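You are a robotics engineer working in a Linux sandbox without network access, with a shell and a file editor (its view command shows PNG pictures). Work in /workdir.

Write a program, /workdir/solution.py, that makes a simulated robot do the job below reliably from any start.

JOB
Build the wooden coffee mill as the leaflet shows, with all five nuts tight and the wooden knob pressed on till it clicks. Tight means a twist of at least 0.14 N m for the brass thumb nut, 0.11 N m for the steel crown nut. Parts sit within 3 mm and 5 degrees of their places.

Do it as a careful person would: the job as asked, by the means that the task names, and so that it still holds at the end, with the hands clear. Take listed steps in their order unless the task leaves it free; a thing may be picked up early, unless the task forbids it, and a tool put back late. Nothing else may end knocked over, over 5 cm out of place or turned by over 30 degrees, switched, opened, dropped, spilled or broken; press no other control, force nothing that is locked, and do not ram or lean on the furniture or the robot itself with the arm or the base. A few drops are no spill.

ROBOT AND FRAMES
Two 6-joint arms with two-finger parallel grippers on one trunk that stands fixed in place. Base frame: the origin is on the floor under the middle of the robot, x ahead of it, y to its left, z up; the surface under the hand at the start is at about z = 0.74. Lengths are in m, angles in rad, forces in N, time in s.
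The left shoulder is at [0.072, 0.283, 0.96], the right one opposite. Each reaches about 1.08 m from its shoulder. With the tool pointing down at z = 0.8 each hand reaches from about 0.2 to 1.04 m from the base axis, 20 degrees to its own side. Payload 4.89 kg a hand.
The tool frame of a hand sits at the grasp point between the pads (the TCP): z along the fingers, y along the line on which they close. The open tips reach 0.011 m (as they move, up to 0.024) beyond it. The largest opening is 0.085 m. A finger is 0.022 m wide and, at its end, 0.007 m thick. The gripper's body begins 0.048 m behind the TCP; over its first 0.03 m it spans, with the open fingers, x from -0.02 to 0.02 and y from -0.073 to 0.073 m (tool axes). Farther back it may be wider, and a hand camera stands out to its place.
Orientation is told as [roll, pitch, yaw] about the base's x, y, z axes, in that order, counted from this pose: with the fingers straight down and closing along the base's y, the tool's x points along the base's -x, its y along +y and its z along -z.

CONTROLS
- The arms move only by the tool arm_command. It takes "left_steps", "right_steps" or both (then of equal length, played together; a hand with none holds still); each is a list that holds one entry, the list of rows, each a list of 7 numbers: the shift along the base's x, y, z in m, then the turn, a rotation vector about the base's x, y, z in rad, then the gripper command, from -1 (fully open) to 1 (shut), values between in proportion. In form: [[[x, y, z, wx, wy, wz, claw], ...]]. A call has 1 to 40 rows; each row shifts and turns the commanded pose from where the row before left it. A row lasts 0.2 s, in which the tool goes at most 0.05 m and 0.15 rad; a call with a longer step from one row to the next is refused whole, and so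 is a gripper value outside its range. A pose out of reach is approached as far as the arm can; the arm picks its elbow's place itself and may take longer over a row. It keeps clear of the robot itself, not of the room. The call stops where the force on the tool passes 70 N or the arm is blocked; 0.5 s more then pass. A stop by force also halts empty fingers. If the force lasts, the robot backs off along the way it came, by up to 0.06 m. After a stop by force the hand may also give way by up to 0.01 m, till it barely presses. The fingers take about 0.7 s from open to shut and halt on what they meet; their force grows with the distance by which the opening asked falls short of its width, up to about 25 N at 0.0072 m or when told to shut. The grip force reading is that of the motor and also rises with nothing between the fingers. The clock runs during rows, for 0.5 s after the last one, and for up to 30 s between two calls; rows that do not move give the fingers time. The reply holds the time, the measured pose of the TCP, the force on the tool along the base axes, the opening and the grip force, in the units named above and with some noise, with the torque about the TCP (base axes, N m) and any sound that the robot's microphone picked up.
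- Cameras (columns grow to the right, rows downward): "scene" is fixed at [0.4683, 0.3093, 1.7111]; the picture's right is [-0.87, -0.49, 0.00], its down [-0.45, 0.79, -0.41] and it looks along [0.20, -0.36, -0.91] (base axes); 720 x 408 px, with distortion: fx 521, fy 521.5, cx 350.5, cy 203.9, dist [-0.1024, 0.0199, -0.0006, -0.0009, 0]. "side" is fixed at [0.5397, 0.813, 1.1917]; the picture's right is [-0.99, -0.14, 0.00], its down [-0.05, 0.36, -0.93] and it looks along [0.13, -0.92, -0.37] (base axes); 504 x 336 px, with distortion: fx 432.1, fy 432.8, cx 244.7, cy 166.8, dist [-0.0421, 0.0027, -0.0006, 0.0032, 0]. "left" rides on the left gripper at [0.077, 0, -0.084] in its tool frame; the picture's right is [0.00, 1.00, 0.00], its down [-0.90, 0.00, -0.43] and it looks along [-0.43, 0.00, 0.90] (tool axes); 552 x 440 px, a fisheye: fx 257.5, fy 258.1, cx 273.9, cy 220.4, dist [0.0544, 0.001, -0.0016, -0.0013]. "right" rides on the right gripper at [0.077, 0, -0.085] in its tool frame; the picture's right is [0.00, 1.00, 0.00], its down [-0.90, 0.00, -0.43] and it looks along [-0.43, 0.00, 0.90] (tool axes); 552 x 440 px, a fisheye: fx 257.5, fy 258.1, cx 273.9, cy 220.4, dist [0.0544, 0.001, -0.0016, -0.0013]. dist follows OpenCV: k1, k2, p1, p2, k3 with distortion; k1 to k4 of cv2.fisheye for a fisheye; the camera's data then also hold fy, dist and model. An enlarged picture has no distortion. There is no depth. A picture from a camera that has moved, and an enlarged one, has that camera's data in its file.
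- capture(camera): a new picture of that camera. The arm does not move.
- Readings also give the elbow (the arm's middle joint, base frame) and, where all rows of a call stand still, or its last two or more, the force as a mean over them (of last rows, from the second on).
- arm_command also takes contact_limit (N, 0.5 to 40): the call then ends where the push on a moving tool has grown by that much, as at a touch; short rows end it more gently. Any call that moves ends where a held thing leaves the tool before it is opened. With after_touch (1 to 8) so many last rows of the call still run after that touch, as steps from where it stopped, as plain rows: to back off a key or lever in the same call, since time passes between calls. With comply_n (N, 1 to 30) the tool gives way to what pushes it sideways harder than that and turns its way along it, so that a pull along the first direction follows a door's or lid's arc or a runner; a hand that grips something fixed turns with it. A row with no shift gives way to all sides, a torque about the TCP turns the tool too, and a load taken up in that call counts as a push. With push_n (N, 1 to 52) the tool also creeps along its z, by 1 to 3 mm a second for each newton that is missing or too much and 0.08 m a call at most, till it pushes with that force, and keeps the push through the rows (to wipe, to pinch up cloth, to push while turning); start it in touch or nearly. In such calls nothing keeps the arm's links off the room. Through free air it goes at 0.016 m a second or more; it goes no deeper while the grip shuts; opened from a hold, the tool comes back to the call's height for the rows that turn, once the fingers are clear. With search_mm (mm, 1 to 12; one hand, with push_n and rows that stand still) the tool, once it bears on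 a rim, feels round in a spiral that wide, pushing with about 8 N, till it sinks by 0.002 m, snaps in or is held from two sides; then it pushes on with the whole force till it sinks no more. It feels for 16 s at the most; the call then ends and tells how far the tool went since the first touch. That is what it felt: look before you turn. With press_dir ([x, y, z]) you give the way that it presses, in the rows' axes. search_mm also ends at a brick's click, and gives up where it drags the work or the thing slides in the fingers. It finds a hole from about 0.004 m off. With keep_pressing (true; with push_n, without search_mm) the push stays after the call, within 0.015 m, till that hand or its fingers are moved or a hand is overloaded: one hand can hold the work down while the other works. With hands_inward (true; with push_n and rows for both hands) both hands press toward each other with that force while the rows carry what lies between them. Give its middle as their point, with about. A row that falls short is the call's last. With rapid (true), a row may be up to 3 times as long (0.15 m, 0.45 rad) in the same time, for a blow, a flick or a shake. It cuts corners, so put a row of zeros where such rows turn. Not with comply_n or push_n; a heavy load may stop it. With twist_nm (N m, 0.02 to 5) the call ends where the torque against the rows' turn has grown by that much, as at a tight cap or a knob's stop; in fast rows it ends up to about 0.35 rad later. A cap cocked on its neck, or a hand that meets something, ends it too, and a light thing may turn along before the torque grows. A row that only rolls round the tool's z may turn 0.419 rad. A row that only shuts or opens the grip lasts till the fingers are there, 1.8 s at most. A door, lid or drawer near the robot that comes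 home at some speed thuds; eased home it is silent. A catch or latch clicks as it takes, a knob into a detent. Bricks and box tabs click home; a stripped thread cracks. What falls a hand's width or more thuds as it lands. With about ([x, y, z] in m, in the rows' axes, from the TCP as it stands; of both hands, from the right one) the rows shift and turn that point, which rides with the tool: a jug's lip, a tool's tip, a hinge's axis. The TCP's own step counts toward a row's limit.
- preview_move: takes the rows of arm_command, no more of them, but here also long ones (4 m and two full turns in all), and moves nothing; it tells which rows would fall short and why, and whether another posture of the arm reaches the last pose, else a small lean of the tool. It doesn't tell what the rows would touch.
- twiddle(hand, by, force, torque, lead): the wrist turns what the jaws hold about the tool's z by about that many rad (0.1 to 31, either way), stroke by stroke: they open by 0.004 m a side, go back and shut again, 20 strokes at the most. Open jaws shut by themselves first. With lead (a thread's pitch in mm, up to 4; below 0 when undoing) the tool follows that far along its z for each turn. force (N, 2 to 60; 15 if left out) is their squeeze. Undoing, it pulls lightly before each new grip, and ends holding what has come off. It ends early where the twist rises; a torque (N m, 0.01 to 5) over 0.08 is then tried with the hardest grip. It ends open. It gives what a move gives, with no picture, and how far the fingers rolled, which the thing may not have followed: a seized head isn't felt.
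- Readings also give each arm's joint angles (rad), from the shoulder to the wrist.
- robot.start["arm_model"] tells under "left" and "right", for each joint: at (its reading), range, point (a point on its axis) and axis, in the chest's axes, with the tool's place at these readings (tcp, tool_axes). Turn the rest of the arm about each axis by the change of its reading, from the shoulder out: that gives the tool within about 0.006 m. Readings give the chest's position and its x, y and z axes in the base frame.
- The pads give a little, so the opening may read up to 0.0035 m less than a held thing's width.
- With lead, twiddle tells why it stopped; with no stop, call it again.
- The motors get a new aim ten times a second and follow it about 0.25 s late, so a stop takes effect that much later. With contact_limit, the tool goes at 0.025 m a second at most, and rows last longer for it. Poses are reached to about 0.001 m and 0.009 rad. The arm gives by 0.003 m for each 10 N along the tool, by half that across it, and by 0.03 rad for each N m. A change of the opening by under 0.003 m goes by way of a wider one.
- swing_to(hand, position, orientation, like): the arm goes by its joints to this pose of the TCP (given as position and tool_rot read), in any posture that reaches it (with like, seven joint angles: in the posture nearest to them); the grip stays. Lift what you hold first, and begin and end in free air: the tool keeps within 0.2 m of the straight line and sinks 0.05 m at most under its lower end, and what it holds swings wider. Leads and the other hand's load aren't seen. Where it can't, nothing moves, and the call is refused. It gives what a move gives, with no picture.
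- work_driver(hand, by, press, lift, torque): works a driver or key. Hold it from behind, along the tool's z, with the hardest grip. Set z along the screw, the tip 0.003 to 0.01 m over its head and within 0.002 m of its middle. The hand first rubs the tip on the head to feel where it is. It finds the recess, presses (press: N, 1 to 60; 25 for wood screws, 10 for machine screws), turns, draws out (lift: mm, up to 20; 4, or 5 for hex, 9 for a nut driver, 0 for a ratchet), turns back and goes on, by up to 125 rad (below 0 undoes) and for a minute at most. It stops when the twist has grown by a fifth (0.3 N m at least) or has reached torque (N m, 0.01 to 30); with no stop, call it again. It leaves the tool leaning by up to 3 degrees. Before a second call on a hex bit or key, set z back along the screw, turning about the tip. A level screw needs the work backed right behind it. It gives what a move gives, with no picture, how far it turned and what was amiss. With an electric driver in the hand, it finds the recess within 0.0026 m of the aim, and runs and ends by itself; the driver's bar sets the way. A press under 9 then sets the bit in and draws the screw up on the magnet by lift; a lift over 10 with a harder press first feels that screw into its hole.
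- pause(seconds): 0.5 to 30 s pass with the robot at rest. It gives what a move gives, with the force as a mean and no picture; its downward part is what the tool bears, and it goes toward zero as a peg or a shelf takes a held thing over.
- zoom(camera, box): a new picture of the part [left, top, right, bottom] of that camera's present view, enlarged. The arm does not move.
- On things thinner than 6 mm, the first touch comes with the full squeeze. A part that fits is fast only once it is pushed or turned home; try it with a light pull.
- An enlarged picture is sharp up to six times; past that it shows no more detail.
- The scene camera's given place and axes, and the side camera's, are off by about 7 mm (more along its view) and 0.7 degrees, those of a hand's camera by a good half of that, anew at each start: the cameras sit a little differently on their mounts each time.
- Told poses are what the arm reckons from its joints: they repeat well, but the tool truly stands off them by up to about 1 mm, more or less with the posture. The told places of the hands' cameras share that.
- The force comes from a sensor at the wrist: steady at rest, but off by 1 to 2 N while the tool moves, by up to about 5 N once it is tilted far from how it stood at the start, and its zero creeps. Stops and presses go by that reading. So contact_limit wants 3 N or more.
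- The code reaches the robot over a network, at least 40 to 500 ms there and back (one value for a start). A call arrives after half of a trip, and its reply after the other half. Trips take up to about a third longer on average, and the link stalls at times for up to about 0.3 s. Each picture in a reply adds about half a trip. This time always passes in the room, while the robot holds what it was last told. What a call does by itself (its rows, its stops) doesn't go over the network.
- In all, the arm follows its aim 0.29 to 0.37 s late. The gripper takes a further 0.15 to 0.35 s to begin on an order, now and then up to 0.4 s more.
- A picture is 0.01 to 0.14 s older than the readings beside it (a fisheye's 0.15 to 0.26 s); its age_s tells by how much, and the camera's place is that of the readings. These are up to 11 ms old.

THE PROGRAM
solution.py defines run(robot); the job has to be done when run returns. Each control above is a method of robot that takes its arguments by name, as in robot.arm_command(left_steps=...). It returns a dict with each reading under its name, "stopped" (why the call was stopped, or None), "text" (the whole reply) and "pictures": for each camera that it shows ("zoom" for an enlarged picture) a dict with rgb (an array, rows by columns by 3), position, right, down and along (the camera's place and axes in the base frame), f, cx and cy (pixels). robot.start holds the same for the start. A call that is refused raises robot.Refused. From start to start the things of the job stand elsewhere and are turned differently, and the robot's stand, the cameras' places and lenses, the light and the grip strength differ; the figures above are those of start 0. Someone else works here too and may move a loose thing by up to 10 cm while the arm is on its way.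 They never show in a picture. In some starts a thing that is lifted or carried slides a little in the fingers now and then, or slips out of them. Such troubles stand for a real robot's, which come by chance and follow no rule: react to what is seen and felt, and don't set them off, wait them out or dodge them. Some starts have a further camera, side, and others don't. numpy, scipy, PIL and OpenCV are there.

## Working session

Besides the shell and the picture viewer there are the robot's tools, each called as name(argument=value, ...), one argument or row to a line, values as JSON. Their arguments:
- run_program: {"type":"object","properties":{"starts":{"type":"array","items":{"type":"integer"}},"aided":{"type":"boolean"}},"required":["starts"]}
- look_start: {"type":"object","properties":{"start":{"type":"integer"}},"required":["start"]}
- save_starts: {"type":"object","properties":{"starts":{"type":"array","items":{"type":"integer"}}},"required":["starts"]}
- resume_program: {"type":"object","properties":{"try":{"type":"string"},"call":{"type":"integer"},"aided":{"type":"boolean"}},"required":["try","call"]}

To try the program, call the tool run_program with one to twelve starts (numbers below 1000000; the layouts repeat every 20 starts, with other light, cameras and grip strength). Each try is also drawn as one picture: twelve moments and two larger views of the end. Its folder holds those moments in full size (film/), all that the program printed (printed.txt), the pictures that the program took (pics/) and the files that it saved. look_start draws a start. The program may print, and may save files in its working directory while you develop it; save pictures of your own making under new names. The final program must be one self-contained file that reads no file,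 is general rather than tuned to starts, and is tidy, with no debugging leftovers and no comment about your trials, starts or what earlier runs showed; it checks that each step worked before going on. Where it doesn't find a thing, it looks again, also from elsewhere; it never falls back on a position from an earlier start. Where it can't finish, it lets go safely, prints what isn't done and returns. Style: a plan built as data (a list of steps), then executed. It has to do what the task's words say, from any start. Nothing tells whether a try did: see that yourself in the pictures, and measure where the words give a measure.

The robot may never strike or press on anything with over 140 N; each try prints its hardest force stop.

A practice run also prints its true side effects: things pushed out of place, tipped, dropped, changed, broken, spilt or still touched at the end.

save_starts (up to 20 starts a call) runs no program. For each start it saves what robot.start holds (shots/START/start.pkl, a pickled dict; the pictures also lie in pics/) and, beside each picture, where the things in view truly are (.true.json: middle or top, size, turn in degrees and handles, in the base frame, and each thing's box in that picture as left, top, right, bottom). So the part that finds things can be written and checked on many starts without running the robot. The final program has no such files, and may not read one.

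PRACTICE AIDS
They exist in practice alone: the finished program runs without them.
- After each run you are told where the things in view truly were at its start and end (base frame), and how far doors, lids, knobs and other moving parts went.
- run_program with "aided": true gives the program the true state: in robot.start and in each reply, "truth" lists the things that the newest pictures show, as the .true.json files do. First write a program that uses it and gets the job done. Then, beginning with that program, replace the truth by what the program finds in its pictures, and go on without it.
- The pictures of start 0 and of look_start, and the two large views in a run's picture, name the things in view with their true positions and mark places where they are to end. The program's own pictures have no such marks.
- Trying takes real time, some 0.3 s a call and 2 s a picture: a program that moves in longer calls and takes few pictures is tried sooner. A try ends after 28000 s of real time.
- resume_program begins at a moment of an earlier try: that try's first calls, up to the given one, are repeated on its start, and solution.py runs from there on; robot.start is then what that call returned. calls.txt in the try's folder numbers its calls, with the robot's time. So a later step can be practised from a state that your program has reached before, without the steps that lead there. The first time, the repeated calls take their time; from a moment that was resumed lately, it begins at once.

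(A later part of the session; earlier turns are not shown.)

View /workdir/my/m.png

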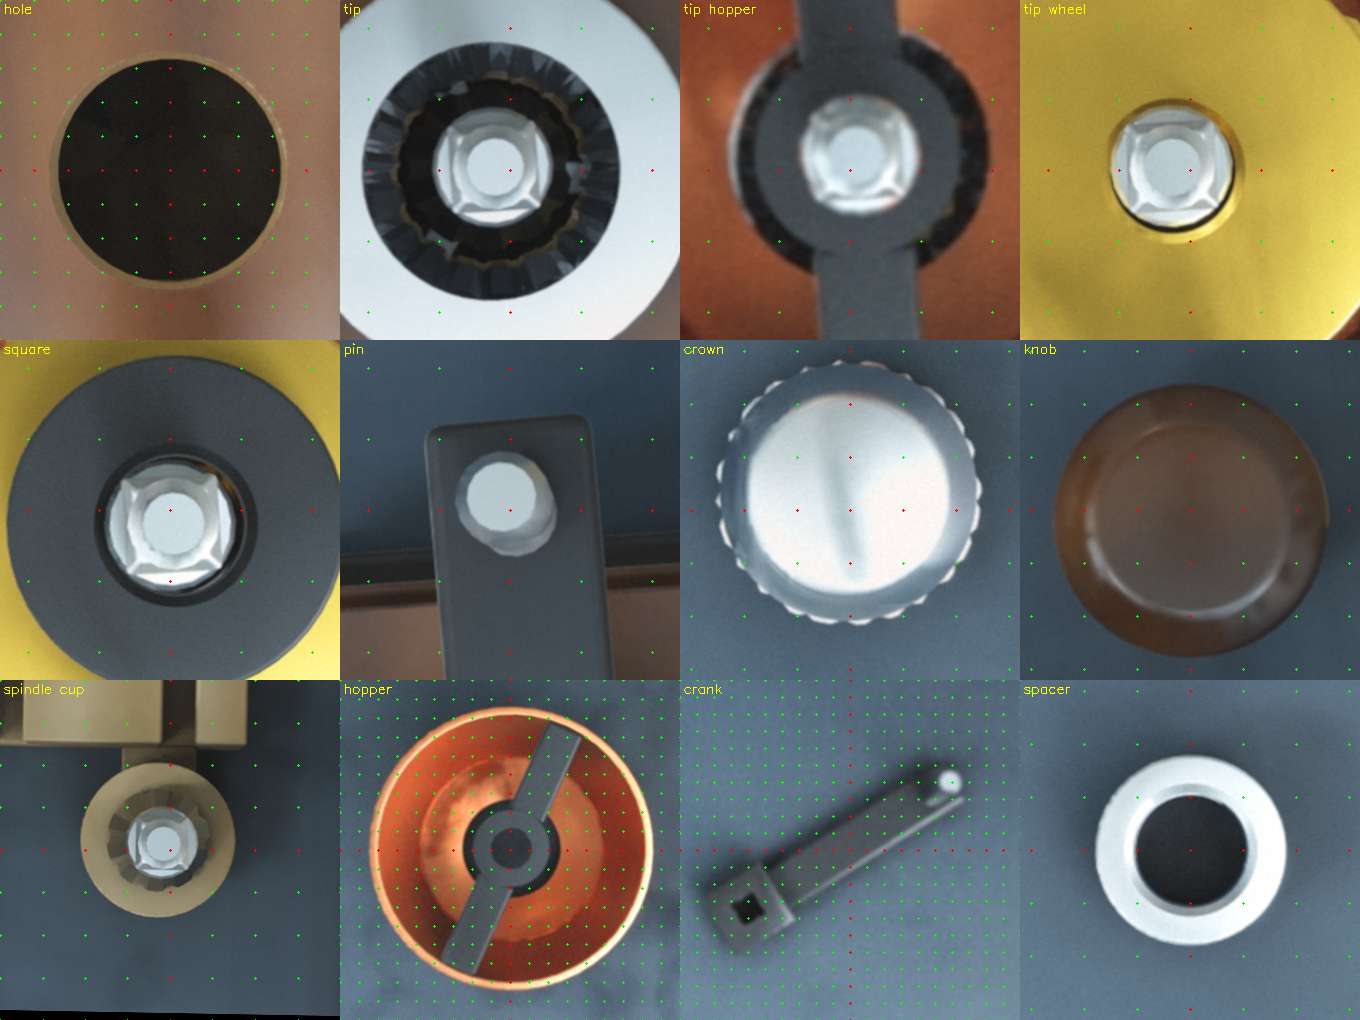

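```bash
cd /workdir; ls; ls dev; cat dev/build.sh; wc -l dev/*.py; cat dev/p0_head.py dev/p1_vision.py
```

```text
__pycache__
dev
my
pics
runs
shots
solution.py
start0
F0.pkl
build.sh
cal0.pkl
cal_an.py
cand0.pkl
cand10.pkl
dbg.py
geo1.py
geo2.py
geo3.py
geo4.py
lg.sh
lib0.py
mont.py
p0_head.py
p1_vision.py
p2_hand.py
p3_parts.py
p4_search.py
sh.py
t.py
t_survey.py
tools.py
truth.py
x1.py
x10.py
x2.py
x3.py
x4.py
x5.py
x6.py
x7.py
x8.py
x9.py
x_common.py
#!/bin/bash
cd /workdir; cat dev/p[0-9]_*.py > solution.py; for f in "$@"; do cat dev/$f.py >> solution.py; done; python3 -m py_compile solution.py && wc -l solution.py
   23 dev/cal_an.py
   54 dev/dbg.py
   17 dev/geo1.py
   10 dev/geo2.py
   26 dev/geo3.py
   21 dev/geo4.py
   50 dev/lib0.py
   10 dev/mont.py
   13 dev/p0_head.py
  234 dev/p1_vision.py
   86 dev/p2_hand.py
   85 dev/p3_parts.py
   85 dev/p4_search.py
    7 dev/sh.py
   19 dev/t.py
   11 dev/t_survey.py
   49 dev/tools.py
    7 dev/truth.py
   24 dev/x1.py
   20 dev/x10.py
   43 dev/x2.py
   35 dev/x3.py
   38 dev/x4.py
   17 dev/x5.py
   33 dev/x6.py
   38 dev/x7.py
   34 dev/x8.py
   35 dev/x9.py
   90 dev/x_common.py
 1214 total
import functools
import math
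import operator

import cv2
import numpy as np
from scipy import fft
from scipy.optimize import least_squares
from scipy.spatial.transform import Rotation

FAINT_EDGE = 0.06
TABLE = 0.74
YAW_MIDDLE = 0.35
# ---------------------------------------------------------------- geometry

UP = np.array([0.0, 0.0, 1.0])


def rot_z(angle):
    c, s = math.cos(angle), math.sin(angle)
    return np.array([[c, -s, 0.0], [s, c, 0.0], [0.0, 0.0, 1.0]])


def rot_vec(vector):
    return Rotation.from_rotvec(vector).as_matrix()


def wrap(angle, period=2 * math.pi):
    return (angle + period / 2) % period - period / 2


def flat(vector):
    """The length of a vector as seen from above."""
    return math.hypot(vector[0], vector[1])


class Pose:
    """A rigid placement: a point p and a rotation R."""

    def __init__(self, p=(0.0, 0.0, 0.0), R=None):
        self.p = np.array(p, float)
        self.R = np.eye(3) if R is None else np.array(R, float)

    @staticmethod
    def level(p, yaw=0.0):
        return Pose(p, rot_z(yaw))

    def __mul__(self, other):
        return Pose(self.p + self.R @ other.p, self.R @ other.R)

    def __call__(self, points):
        return np.asarray(points, float) @ self.R.T + self.p

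    def inverse(self):
        return Pose(-self.R.T @ self.p, self.R.T)

    def shifted(self, x=0.0, y=0.0, z=0.0):
        """The same pose, moved along the base axes."""
        return Pose(self.p + (x, y, z), self.R)

    def nudged(self, twist):
        """The pose moved by twist[:3] and turned about its own point by twist[3:]."""
        return Pose(self.p + twist[:3], rot_vec(twist[3:]) @ self.R)

    @property
    def yaw(self):
        return math.atan2(self.R[1, 0] - self.R[0, 1], self.R[0, 0] + self.R[1, 1])

    @property
    def tilt(self):
        return math.acos(min(1.0, self.R[2, 2]))


# ---------------------------------------------------------------- outlines

class Outline:
    """Edges of a part as sample points with their tangents, in the part's own axes."""

    def __init__(self, points, tangents):
        self.points, self.tangents = np.asarray(points, float), np.asarray(tangents, float)

    def __add__(self, other):
        return Outline(np.vstack([self.points, other.points]), np.vstack([self.tangents, other.tangents]))

    def __len__(self):
        return len(self.points)

    def placed(self, pose):
        return Outline(pose(self.points), self.tangents @ pose.R.T)

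    def only(self, keep):
        return Outline(self.points[keep], self.tangents[keep])


def circle(radius, z, x=0.0, y=0.0, count=None):
    a = np.linspace(0, 2 * math.pi, count or int(np.clip(radius * 5000, 24, 96)), endpoint=False)
    return Outline(np.c_[x + radius * np.cos(a), y + radius * np.sin(a), np.full(len(a), z)],
                   np.c_[-np.sin(a), np.cos(a), np.zeros(len(a))])


def line(a, b, spacing=0.0015):
    a, b = np.array(a, float), np.array(b, float)
    length = np.linalg.norm(b - a)
    count = max(3, int(length / spacing))
    s = (np.arange(count)[:, None] + 1.0) / (count + 1)
    return Outline(a + s * (b - a), np.tile((b - a) / length, (count, 1)))


def joined(outlines):
    return functools.reduce(operator.add, outlines)


def rectangle(x0, x1, y0, y1, z, spacing=0.0015):
    corners = [(x0, y0, z), (x1, y0, z), (x1, y1, z), (x0, y1, z)]
    return joined(line(corners[k - 1], corners[k], spacing) for k in range(4))


# ---------------------------------------------------------------- pictures

def sample(image, uv):
    """Bilinear samples of an image at pixel places uv (..., 2); zero outside of it."""
    places = np.asarray(uv, np.float32).reshape(-1, 2)
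    count = len(places)
    padded = np.zeros((-(-count // 1024) * 1024, 2), np.float32)
    padded[:count] = places
    values = cv2.remap(image, padded.reshape(-1, 1024, 2), None, cv2.INTER_LINEAR)
    return values.reshape(len(padded), -1)[:count].reshape(uv.shape[:-1] + image.shape[2:])


def doubled_angles(gx, gy):
    """Edge direction as a doubled angle, from the slopes of the colours; its length nears one at any distinct edge."""
    xx, yy, xy = (gx * gx).sum(2), (gy * gy).sum(2), (gx * gy).sum(2)
    return np.dstack([xx - yy, 2 * xy]) / (xx + yy + FAINT_EDGE ** 2)[..., None]


def camera_pose(picture):
    axes = np.array([picture["right"], picture["down"], picture["along"]], float).T
    return Pose(picture["position"], Rotation.from_matrix(axes).as_matrix())


class View:
    """An enlarged (undistorted) picture of a hand's camera, and where that hand stood."""

    def __init__(self, picture, hand_pose, mount):
        self.rgb = np.ascontiguousarray(picture["rgb"], np.uint8)
        self.f, self.centre = float(picture["f"]), np.array([picture["cx"], picture["cy"]], float)
        self.hand_pose, self.camera = hand_pose, hand_pose * mount
        self._gradients, self._fields = {}, {}

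    def project(self, points):
        local = (np.asarray(points, float) - self.camera.p) @ self.camera.R
        return local[..., :2] / np.maximum(local[..., 2:], 1e-3) * self.f + self.centre

    def scale(self, point):
        """Pixels per metre at a point."""
        return self.f / max(0.02, (point - self.camera.p) @ self.camera.R[:, 2])

    def inside(self, uv, margin=3):
        rows, columns = self.rgb.shape[:2]
        return ((uv[..., 0] > margin) & (uv[..., 0] < columns - 1 - margin)
                & (uv[..., 1] > margin) & (uv[..., 1] < rows - 1 - margin))

    def colours(self, points):
        return sample(self.rgb, self.project(points)).astype(float)

    def logarithm(self):
        return np.log(self.rgb.astype(np.float32) + 25.0)

    def tint(self):
        """For each pixel, how much warmer its colour is than the table, which is the coldest thing around."""
        image = np.log(cv2.GaussianBlur(self.rgb.astype(np.float32), (0, 0), 1.5) + 10.0)
        warmth = image[..., 0] - 0.3 * image[..., 1] - 0.7 * image[..., 2]
        return warmth - np.percentile(warmth[::4, ::4], 15)

    def gradients(self, blur):
        """Slopes of the logarithmic colours along columns and rows, scaled to the height of a step."""
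        blur = round(blur, 1)
        if blur not in self._gradients:
            image = cv2.GaussianBlur(self.logarithm(), (0, 0), blur)
            gain = 2.5 * math.hypot(blur, 1.0) / 8
            self._gradients[blur] = (cv2.Sobel(image, cv2.CV_32F, 1, 0) * gain, cv2.Sobel(image, cv2.CV_32F, 0, 1) * gain)
        return self._gradients[blur]

    def field(self, blur):
        blur = round(blur, 1)
        if blur not in self._fields:
            self._fields[blur] = doubled_angles(*self.gradients(blur))
        return self._fields[blur]

    def edge_places(self, outline):
        """Pixel places and unit normals of an outline that is given in the base frame."""
        uv = self.project(outline.points)
        along = self.project(outline.points + 1e-4 * outline.tangents) - uv
        along /= np.linalg.norm(along, axis=-1, keepdims=True) + 1e-12
        return uv, np.stack([along[..., 1], -along[..., 0]], -1)

    def agreement(self, outline, blur):
        """For each sample, how well the picture shows an edge of that direction there (-1 to 1)."""
        uv, n = self.edge_places(outline)
        field = sample(self.field(blur), uv)
        return field[..., 0] * (n[..., 0] ** 2 - n[..., 1] ** 2) + field[..., 1] * 2 * n[..., 0] * n[..., 1]

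    def nearest_edges(self, outline, reach):
        """For each sample: the pixel of the best edge within reach (m), the normal, and a weight."""
        uv, n = self.edge_places(outline)
        half = max(2.5, reach * self.scale(outline.points.mean(0)))
        steps = np.linspace(-half, half, 25)
        places = uv[:, None] + steps[None, :, None] * n[:, None]
        gx, gy = (sample(g, places) for g in self.gradients(float(np.clip(round(half / 5), 1.0, 3.0))))
        nx, ny = n[:, None, :1], n[:, None, 1:]
        across = np.linalg.norm(gx * nx + gy * ny, axis=2)
        strength = np.maximum(across - 0.7 * np.linalg.norm(gx * ny - gy * nx, axis=2), 0)
        middle = across[:, 1:-1]
        is_peak = (middle >= across[:, :-2]) & (middle > across[:, 2:])
        merit = np.sqrt(strength[:, 1:-1]) * is_peak * np.exp(-0.8 * (steps[1:-1] / half) ** 2)
        k = merit.argmax(1) + 1
        rows = np.arange(len(k))
        before, peak, after = across[rows, k - 1], across[rows, k], across[rows, k + 1]
        offset = steps[k] + (steps[1] - steps[0]) * np.clip(0.5 * (before - after) / (before - 2 * peak + after - 1e-9), -1, 1)
        weight = strength[rows, k] ** 2 / (strength[rows, k] ** 2 + FAINT_EDGE ** 2)
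        return uv + offset[:, None] * n, n, weight * (merit.max(1) > 0) * self.inside(uv, half)


def fit_outline(views, outline, pose, freedom, reaches=(0.0012, 0.0007, 0.0004, 0.0004)):
    """Draws an outline onto the edges of the views. freedom: the usual error of x, y, z and the three turns."""
    freedom = np.asarray(freedom, float)
    free = np.flatnonzero(freedom)
    moved = np.zeros(6)
    for reach in reaches:
        found = [(view, *view.nearest_edges(outline.placed(pose), reach)) for view in views]

        def misses(trial):
            return np.concatenate([((view.project(trial(outline.points)) - uv) * n).sum(1) / view.scale(pose.p)
                                   for view, uv, n, _ in found])

        weights = np.concatenate([entry[3] for entry in found])
        for _ in range(4):
            miss = misses(pose)
            slopes = np.array([(misses(pose.nudged(np.eye(6)[k] * 1e-5)) - miss) / 1e-5 for k in free]).T
            w = weights / (1 + (miss / (0.35 * reach)) ** 2) / (0.0006 ** 2)
            prior = 1 / freedom[free] ** 2
            step = np.zeros(6)
            step[free] = -np.linalg.solve(slopes.T @ (slopes * w[:, None]) + np.diag(prior),
                                          slopes.T @ (w * miss) + prior * moved[free])
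            pose, moved = pose.nudged(step), moved + step
    support = float(np.mean(weights * (np.abs(misses(pose)) < 0.00035)))
    return pose, support
```

```bash
cd /workdir; cat dev/p2_hand.py dev/p3_parts.py dev/p4_search.py
```

```text
# ---------------------------------------------------------------- the hands

def fisheye_pixels(lens, local):
    """Where points, given in the camera's axes, lie in its plain picture."""
    radius = np.hypot(local[:, 0], local[:, 1]) + 1e-9
    angle = np.arctan2(radius, local[:, 2])
    bent = angle * (1 + sum(k * angle ** (2 * i + 2) for i, k in enumerate(lens["dist"])))
    return local[:, :2] * (bent / radius)[:, None] * (lens["f"], lens["fy"]) + (lens["cx"], lens["cy"])


class Hand:
    """One arm with its gripper and camera. Its pose has x away from the camera, y along the grip and z up the wrist."""

    def __init__(self, robot, side):
        self.robot, self.side = robot, side
        self.sign = 1 if side == "left" else -1
        self.claw, self.yaw = -1.0, 0.0
        self.read(robot.start)
        self.aim = self.pose
        self.lens = robot.start["pictures"][side]
        self.mount = self.pose.inverse() * camera_pose(self.lens)

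    def read(self, reply):
        side = self.side
        self.reply = reply
        self.pose = Pose(reply[side + "_position"], Rotation.from_euler("xyz", reply[side + "_tool_rot"]).as_matrix())
        self.yaw += wrap(self.pose.yaw - self.yaw)
        self.opening = reply[side + "_opening"]
        self.force = np.array(reply.get(side + "_mean force", reply[side + "_contact_force"]), float)
        return reply

    def send(self, rows, **options):
        """Plays rows of [shift, turn] with the present claw; a stop ends them."""
        for first in range(0, len(rows), 40):
            part = [[float(value) for value in row] + [self.claw] for row in rows[first:first + 40]]
            self.yaw += 0.5 * sum(row[5] for row in part)
            reply = self.read(self.robot.arm_command(**{self.side + "_steps": [part]}, **options))
            for row in part:
                self.aim = self.aim.nudged(np.array(row[:6]))
            if reply["stopped"] or "out of reach" in reply["text"] or "push_n" in options or "comply_n" in options:
                self.aim = self.pose
                break
        return reply

    def rows_through(self, poses, speed=0.045):
        """Eased rows through the poses. Turns about the vertical never pass the wrist's stop."""
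        rows, here = [], self.aim
        yaw = self.yaw + wrap(here.yaw - self.yaw)
        for pose in poses:
            goal_yaw = wrap(pose.yaw + self.sign * YAW_MIDDLE) - self.sign * YAW_MIDDLE
            lean = [Rotation.from_matrix(rot_z(-a) @ p.R).as_rotvec() for a, p in ((yaw, here), (goal_yaw, pose))]
            turn = abs(goal_yaw - yaw) + np.linalg.norm(lean[1] - lean[0])
            length = max(np.linalg.norm(pose.p - here.p) / speed, turn / 0.14)
            weights = np.ones(max(1, math.ceil(length)))
            if length > 0.6:
                weights = np.r_[0.5, np.ones(max(0, math.ceil(length) - 1)), 0.5]
            last = here
            for s in np.cumsum(weights) / weights.sum():
                step = Pose(here.p + s * (pose.p - here.p),
                            rot_z(yaw + s * (goal_yaw - yaw)) @ rot_vec(lean[0] + s * (lean[1] - lean[0])))
                rows.append(np.r_[step.p - last.p, Rotation.from_matrix(step.R @ last.R.T).as_rotvec()])
                last = step
            here, yaw = pose, goal_yaw
        return rows

    def move(self, *poses, speed=0.045, rest=1, **options):
        reply = self.send(self.rows_through(poses, speed) + [np.zeros(6)] * rest, **options)
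        error = np.r_[self.pose.p - self.aim.p, Rotation.from_matrix(self.pose.R @ self.aim.R.T).as_rotvec()]
        self.aim = self.aim.nudged(error * (np.abs(error) > np.repeat((0.0011, 0.008), 3)))
        return reply

    def camera_at(self, point, yaw=0.0, pitch=0.0):
        """The hand's pose that brings its camera to a point."""
        R = rot_z(yaw) @ rot_vec([0.0, pitch, 0.0])
        return Pose(np.asarray(point, float) - R @ self.mount.p, R)

    def look(self, points):
        """An enlarged picture that holds the points."""
        uv = fisheye_pixels(self.lens, (self.pose * self.mount).inverse()(np.asarray(points, float)))
        rows, columns = self.lens["rgb"].shape[:2]
        low = np.clip(np.floor(uv.min(0)), 0, (columns - 25, rows - 25))
        high = np.clip(np.ceil(uv.max(0)), low + 24, (columns - 1, rows - 1))
        reply = self.robot.zoom(camera=self.side, box=[int(v) for v in (*low, *high)])
        return View(reply["pictures"]["zoom"], self.pose, self.mount)


# ---------------------------------------------------------------- the parts

def mirrored(outline, x=(1, -1), y=(1, -1)):
    return joined(Outline(outline.points * (a, b, 1), outline.tangents * (a, b, 1)) for a in x for b in y)


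def path(z, *corners, spacing=0.0015):
    return joined(line((*a, z), (*b, z), spacing) for a, b in zip(corners, corners[1:]))


def ring(radius, z):
    return circle(radius, z, count=12).points


class Kind:
    """A kind of part, with its origin in its underside: its edges, points on its upper skin, and their range of tint."""

    def __init__(self, name, outline, skin, tints, period=0.0):
        self.name, self.outline, self.skin, self.tints, self.period = name, outline, np.array(skin, float), tints, period
        self.radius = np.hypot(*outline.points[:, :2].T).max()
        self.height = outline.points[:, 2].max()
        ways = ring(1.0, 0.0)
        rim = outline.points[(outline.points @ ways.T).argmax(0)]
        rim = np.vstack([rim, (rim + np.roll(rim, 1, 0)) / 2])
        self.around = (rim + np.vstack([ways, ways]) * (0.005 + 0.08 * self.radius)) * (1, 1, 0) + (0, 0, self.skin[0, 2])

    def yaws(self):
        return np.arange(0.0, self.period, 0.0022 / self.radius) if self.period else [0.0]


GREY, WOOD, COPPER, BRASS = (0.03, 0.45), (0.25, 1.1), (0.3, 2.0), (0.45, 2.0)
SLOTS, CUP = (-0.054, -0.018, 0.018, 0.054), (0.068, 0.05)

FRAME = Kind("frame",
             mirrored(path(0.014, (0.0565, 0.0), (0.0565, 0.034)) + path(0.014, (0.0, 0.0565), (0.034, 0.0565))
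                      + path(0.02, (0.03, 0.0), (0.03, 0.033)) + path(0.02, (0.034, 0.0), (0.034, 0.033))
                      + path(0.083, (0.035, 0.053), (0.053, 0.053), (0.053, 0.035), spacing=0.001)
                      + circle(0.003, 0.107, 0.046, 0.046, 12)),
             np.vstack([ring(0.02, 0.014), ring(0.045, 0.014)]), WOOD, math.pi)
DRAWER = Kind("drawer",
              mirrored(path(0.042, (0.0, -0.0345), (0.034, -0.0345), (0.034, -0.029), (0.0, -0.029))
                       + path(0.038, (0.029, -0.029), (0.029, 0.0535), (0.0, 0.0535))
                       + path(0.038, (0.025, -0.029), (0.025, 0.0495), (0.0, 0.0495)), y=(1,)),
              [(x, y, 0.038) for x in (-0.026, 0.0, 0.026) for y in (-0.02, 0.0, 0.02, 0.04)], WOOD, 2 * math.pi)
RACK = Kind("rack",
            mirrored(path(0.016, (0.0, 0.068), (0.048, 0.068), (0.048, 0.058)) + path(0.016, (0.048, 0.05), (0.048, 0.022))
                     + path(0.016, (0.048, 0.014), (0.048, 0.0))) + circle(0.016, 0.022, *CUP, count=120),
            [(x, y, 0.016) for x in (-0.044, 0.044) for y in (-0.036, 0.0, 0.036)] + [(CUP[0], CUP[1] - 0.013, 0.022)] * 3,
            WOOD, 2 * math.pi)
PANEL = Kind("wall panel", rectangle(-0.0385, 0.0385, -0.003, 0.003, 0.069, 0.001),
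             [(x, 0.0, 0.069) for x in np.linspace(-0.03, 0.03, 7)], WOOD, math.pi)
RAIL = Kind("front rail", rectangle(-0.0385, 0.0385, -0.003, 0.003, 0.025, 0.001),
            [(x, 0.0, 0.025) for x in np.linspace(-0.03, 0.03, 7)], WOOD, math.pi)
PLATE = Kind("top plate",
             rectangle(-0.057, 0.057, -0.057, 0.057, 0.01, 0.003) + circle(0.0174, 0.01, count=60)
             + mirrored(circle(0.0035, 0.01, 0.046, 0.046, 16)), ring(0.035, 0.01), WOOD, math.pi / 2)
NUT = Kind("thumb nut", circle(0.0108, 0.013) + circle(0.0032, 0.013), ring(0.007, 0.013), BRASS)
BURR = Kind("ring burr", circle(0.024, 0.024) + circle(0.015, 0.024), ring(0.0195, 0.024), GREY)
HOPPER = Kind("hopper",
              circle(0.038, 0.038) + circle(0.0358, 0.038) + circle(0.0055, 0.04)
              + mirrored(path(0.038, (0.011, 0.005), (0.033, 0.005), spacing=0.001)),
              ring(0.033, 0.038)[[1, 2, 3, 4, 5, 7, 8, 9, 10, 11]], COPPER, math.pi)
SPACER = Kind("spacer", circle(0.009, 0.012) + circle(0.0057, 0.012), ring(0.0076, 0.012), GREY)
WHEEL = Kind("grind wheel", circle(0.0195, 0.008) + circle(0.0056, 0.008), ring(0.012, 0.008), BRASS)
LOCK = Kind("lock ring", circle(0.013, 0.008) + circle(0.0056, 0.008), ring(0.0095, 0.008), GREY)
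CRANK = Kind("crank",
             rectangle(-0.01, 0.01, -0.01, 0.01, 0.012, 0.001) + rectangle(-0.0039, 0.0039, -0.0039, 0.0039, 0.012, 0.001)
             + path(0.006, (0.012, 0.006), (0.072, 0.006), (0.072, -0.006), (0.012, -0.006))
             + circle(0.0033, 0.026, 0.065, 0.0, 16),
             [(x, 0.0, 0.006) for x in np.linspace(0.02, 0.05, 7)] + list(ring(0.007, 0.012)[::3]), GREY, 2 * math.pi)
CROWN = Kind("crown nut", circle(0.011, 0.008) + circle(0.0083, 0.015), ring(0.004, 0.015), GREY)
KNOB = Kind("knob", circle(0.012, 0.027) + circle(0.0085, 0.032, count=20), ring(0.006, 0.032), WOOD)


def both_ways(outline):
    """An outline with its mirror image about the diagonal."""
    return outline + Outline(outline.points[:, [1, 0, 2]], outline.tangents[:, [1, 0, 2]])


POST_TOPS = mirrored(both_ways(
    path(0.083, (0.047, 0.053), (0.035, 0.053), (0.035, 0.0485), (0.039, 0.0485), (0.039, 0.0418), (0.035, 0.0418), (0.035, 0.035),
         spacing=0.0007)
    + line((0.0481, 0.0439, 0.084), (0.0481, 0.0439, 0.106), 0.0012)))


# ---------------------------------------------------------------- finding parts

def level_maps(views, corner, shape, step, z):
    """What the views show on a level grid at height z: edge directions, as complex doubled angles, and tints."""
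    maps, cover = np.zeros((*shape, 3), np.float32), np.full((*shape, 1), 1e-9, np.float32)
    grid = np.array([[0.0, step, corner[0]], [step, 0.0, corner[1]], [0.0, 0.0, z]])
    for view in views:
        lens = np.array([[view.f, 0.0, view.centre[0]], [0.0, view.f, view.centre[1]], [0.0, 0.0, 1.0]])
        warp = lens @ view.camera.R.T @ (grid - np.outer(view.camera.p, (0, 0, 1)))
        rows, columns = view.rgb.shape[:2]
        seen = np.array([[0, 0, 1], [columns, 0, 1], [columns, rows, 1], [0, rows, 1]]) @ np.linalg.inv(warp).T
        seen = seen[:, :2] / seen[:, 2:]
        left, top = np.clip(seen.min(0), 0, shape[::-1]).astype(int)
        right, bottom = np.clip(seen.max(0), 0, shape[::-1]).astype(int)
        if right - left < 8 or bottom - top < 8:
            continue

        def laid(image):
            return cv2.warpPerspective(image, warp @ [[1, 0, left], [0, 1, top], [0, 0, 1]], (right - left, bottom - top),
                                       flags=cv2.INTER_LINEAR | cv2.WARP_INVERSE_MAP, borderMode=cv2.BORDER_REPLICATE)

        pixels = step * view.f / (view.camera.p[2] - z)
        image = laid(cv2.GaussianBlur(view.logarithm(), (0, 0), max(0.6 * pixels, 0.8)))
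        field = doubled_angles(*(cv2.Sobel(image, cv2.CV_32F, *order) * 0.3 for order in ((0, 1), (1, 0))))
        field -= 0.7 * cv2.GaussianBlur(field, (0, 0), 3.0)
        inward = np.minimum.outer(*(np.minimum(np.arange(n), np.arange(n)[::-1]) for n in (rows, columns)))
        weight = laid(np.float32(inward / 50) ** 4)[..., None]
        maps[top:bottom, left:right] += np.dstack([field, laid(view.tint())]) * weight
        cover[top:bottom, left:right] += weight
    maps /= cover
    return maps[..., 0] + 1j * maps[..., 1], maps[..., 2]


def search(views, kind, area, z=TABLE, yaws=None, count=8):
    """The upright poses within area (x0, x1, y0, y1) at which a kind's edges and tint agree with the views, best first."""
    step = 0.0015 if kind.period else 0.001
    half = math.ceil(np.hypot(*kind.around[:, :2].T).max() / step) + 1
    size = [round((area[k + 1] - area[k]) / step) + 1 for k in (0, 2)]
    shape = tuple(fft.next_fast_len(length + 2 * half) for length in size)
    corner = np.array([area[0], area[2]]) - half * step
    layers = []
    for height in set(kind.outline.points[:, 2]):
        edges = kind.outline.only(kind.outline.points[:, 2] == height)
        wanted = -(edges.tangents[:, 0] + 1j * edges.tangents[:, 1]) ** 2 / len(kind.outline)
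        layers.append((fft.fft2(level_maps(views, corner, shape, step, z + height)[0]), edges.points, wanted, 2))
    tint = level_maps(views, corner, shape, step, z + kind.skin[0, 2])[1]
    low, high = kind.tints
    layers.append((fft.fft2(np.interp(tint, (low - 0.1, low + 0.1, high, high + 0.2), (0, 1, 1, 0))), kind.skin, 0.3 / len(kind.skin), 0))
    layers.append((fft.fft2(np.interp(tint, (0.1, 0.3), (0, 1))), kind.around, -0.3 / len(kind.around), 0))
    best, best_yaw = np.full(size, -1.0, np.float32), np.zeros(size)
    for yaw in kind.yaws() if yaws is None else yaws:
        product = 0.0
        for spectrum, points, weights, order in layers:
            kernel = np.zeros((2 * half + 1, 2 * half + 1), np.complex64)
            cells = np.rint(points @ rot_z(yaw)[:2].T / step).astype(int) + half
            np.add.at(kernel, tuple(cells.T), weights * np.exp(1j * order * yaw))
            product += spectrum.astype(np.complex64) * fft.fft(fft.fft(kernel, shape[0], 0), shape[1], 1).conj()
        score = fft.ifft2(product).real[:size[0], :size[1]]
        best_yaw[score > best] = yaw
        best = np.maximum(best, score)
    found = []
    for _ in range(count):
        i, j = np.unravel_index(best.argmax(), best.shape)
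        if best[i, j] <= 0.1:
            break
        found.append((float(best[i, j]), Pose.level((area[0] + i * step, area[2] + j * step, z), best_yaw[i, j])))
        cv2.circle(best, (int(j), int(i)), max(half // 2, round(0.015 / step)), -1.0, -1)
    return found


def box_around(point, half, below=0.0):
    """The corners and edge middles of a level square, and of a second one that much lower."""
    return np.array([point + np.array([a * half, b * half, -c]) for a in (-1, 0, 1) for b in (-1, 0, 1) for c in (0.0, below)])


def area_around(point, half):
    return point[0] - half, point[0] + half, point[1] - half, point[1] + half


def refine(view, kind, pose):
    """Fits an upright part to a view, from a pose that is right to 2 mm. Gives the pose and the share of edges seen."""
    return fit_outline([view], kind.outline, pose, (0.003, 0.003, 0, 0, 0, 0.05 if kind.period else 0),
                       (0.002, 0.0012, 0.0007, 0.0005, 0.0005))
```

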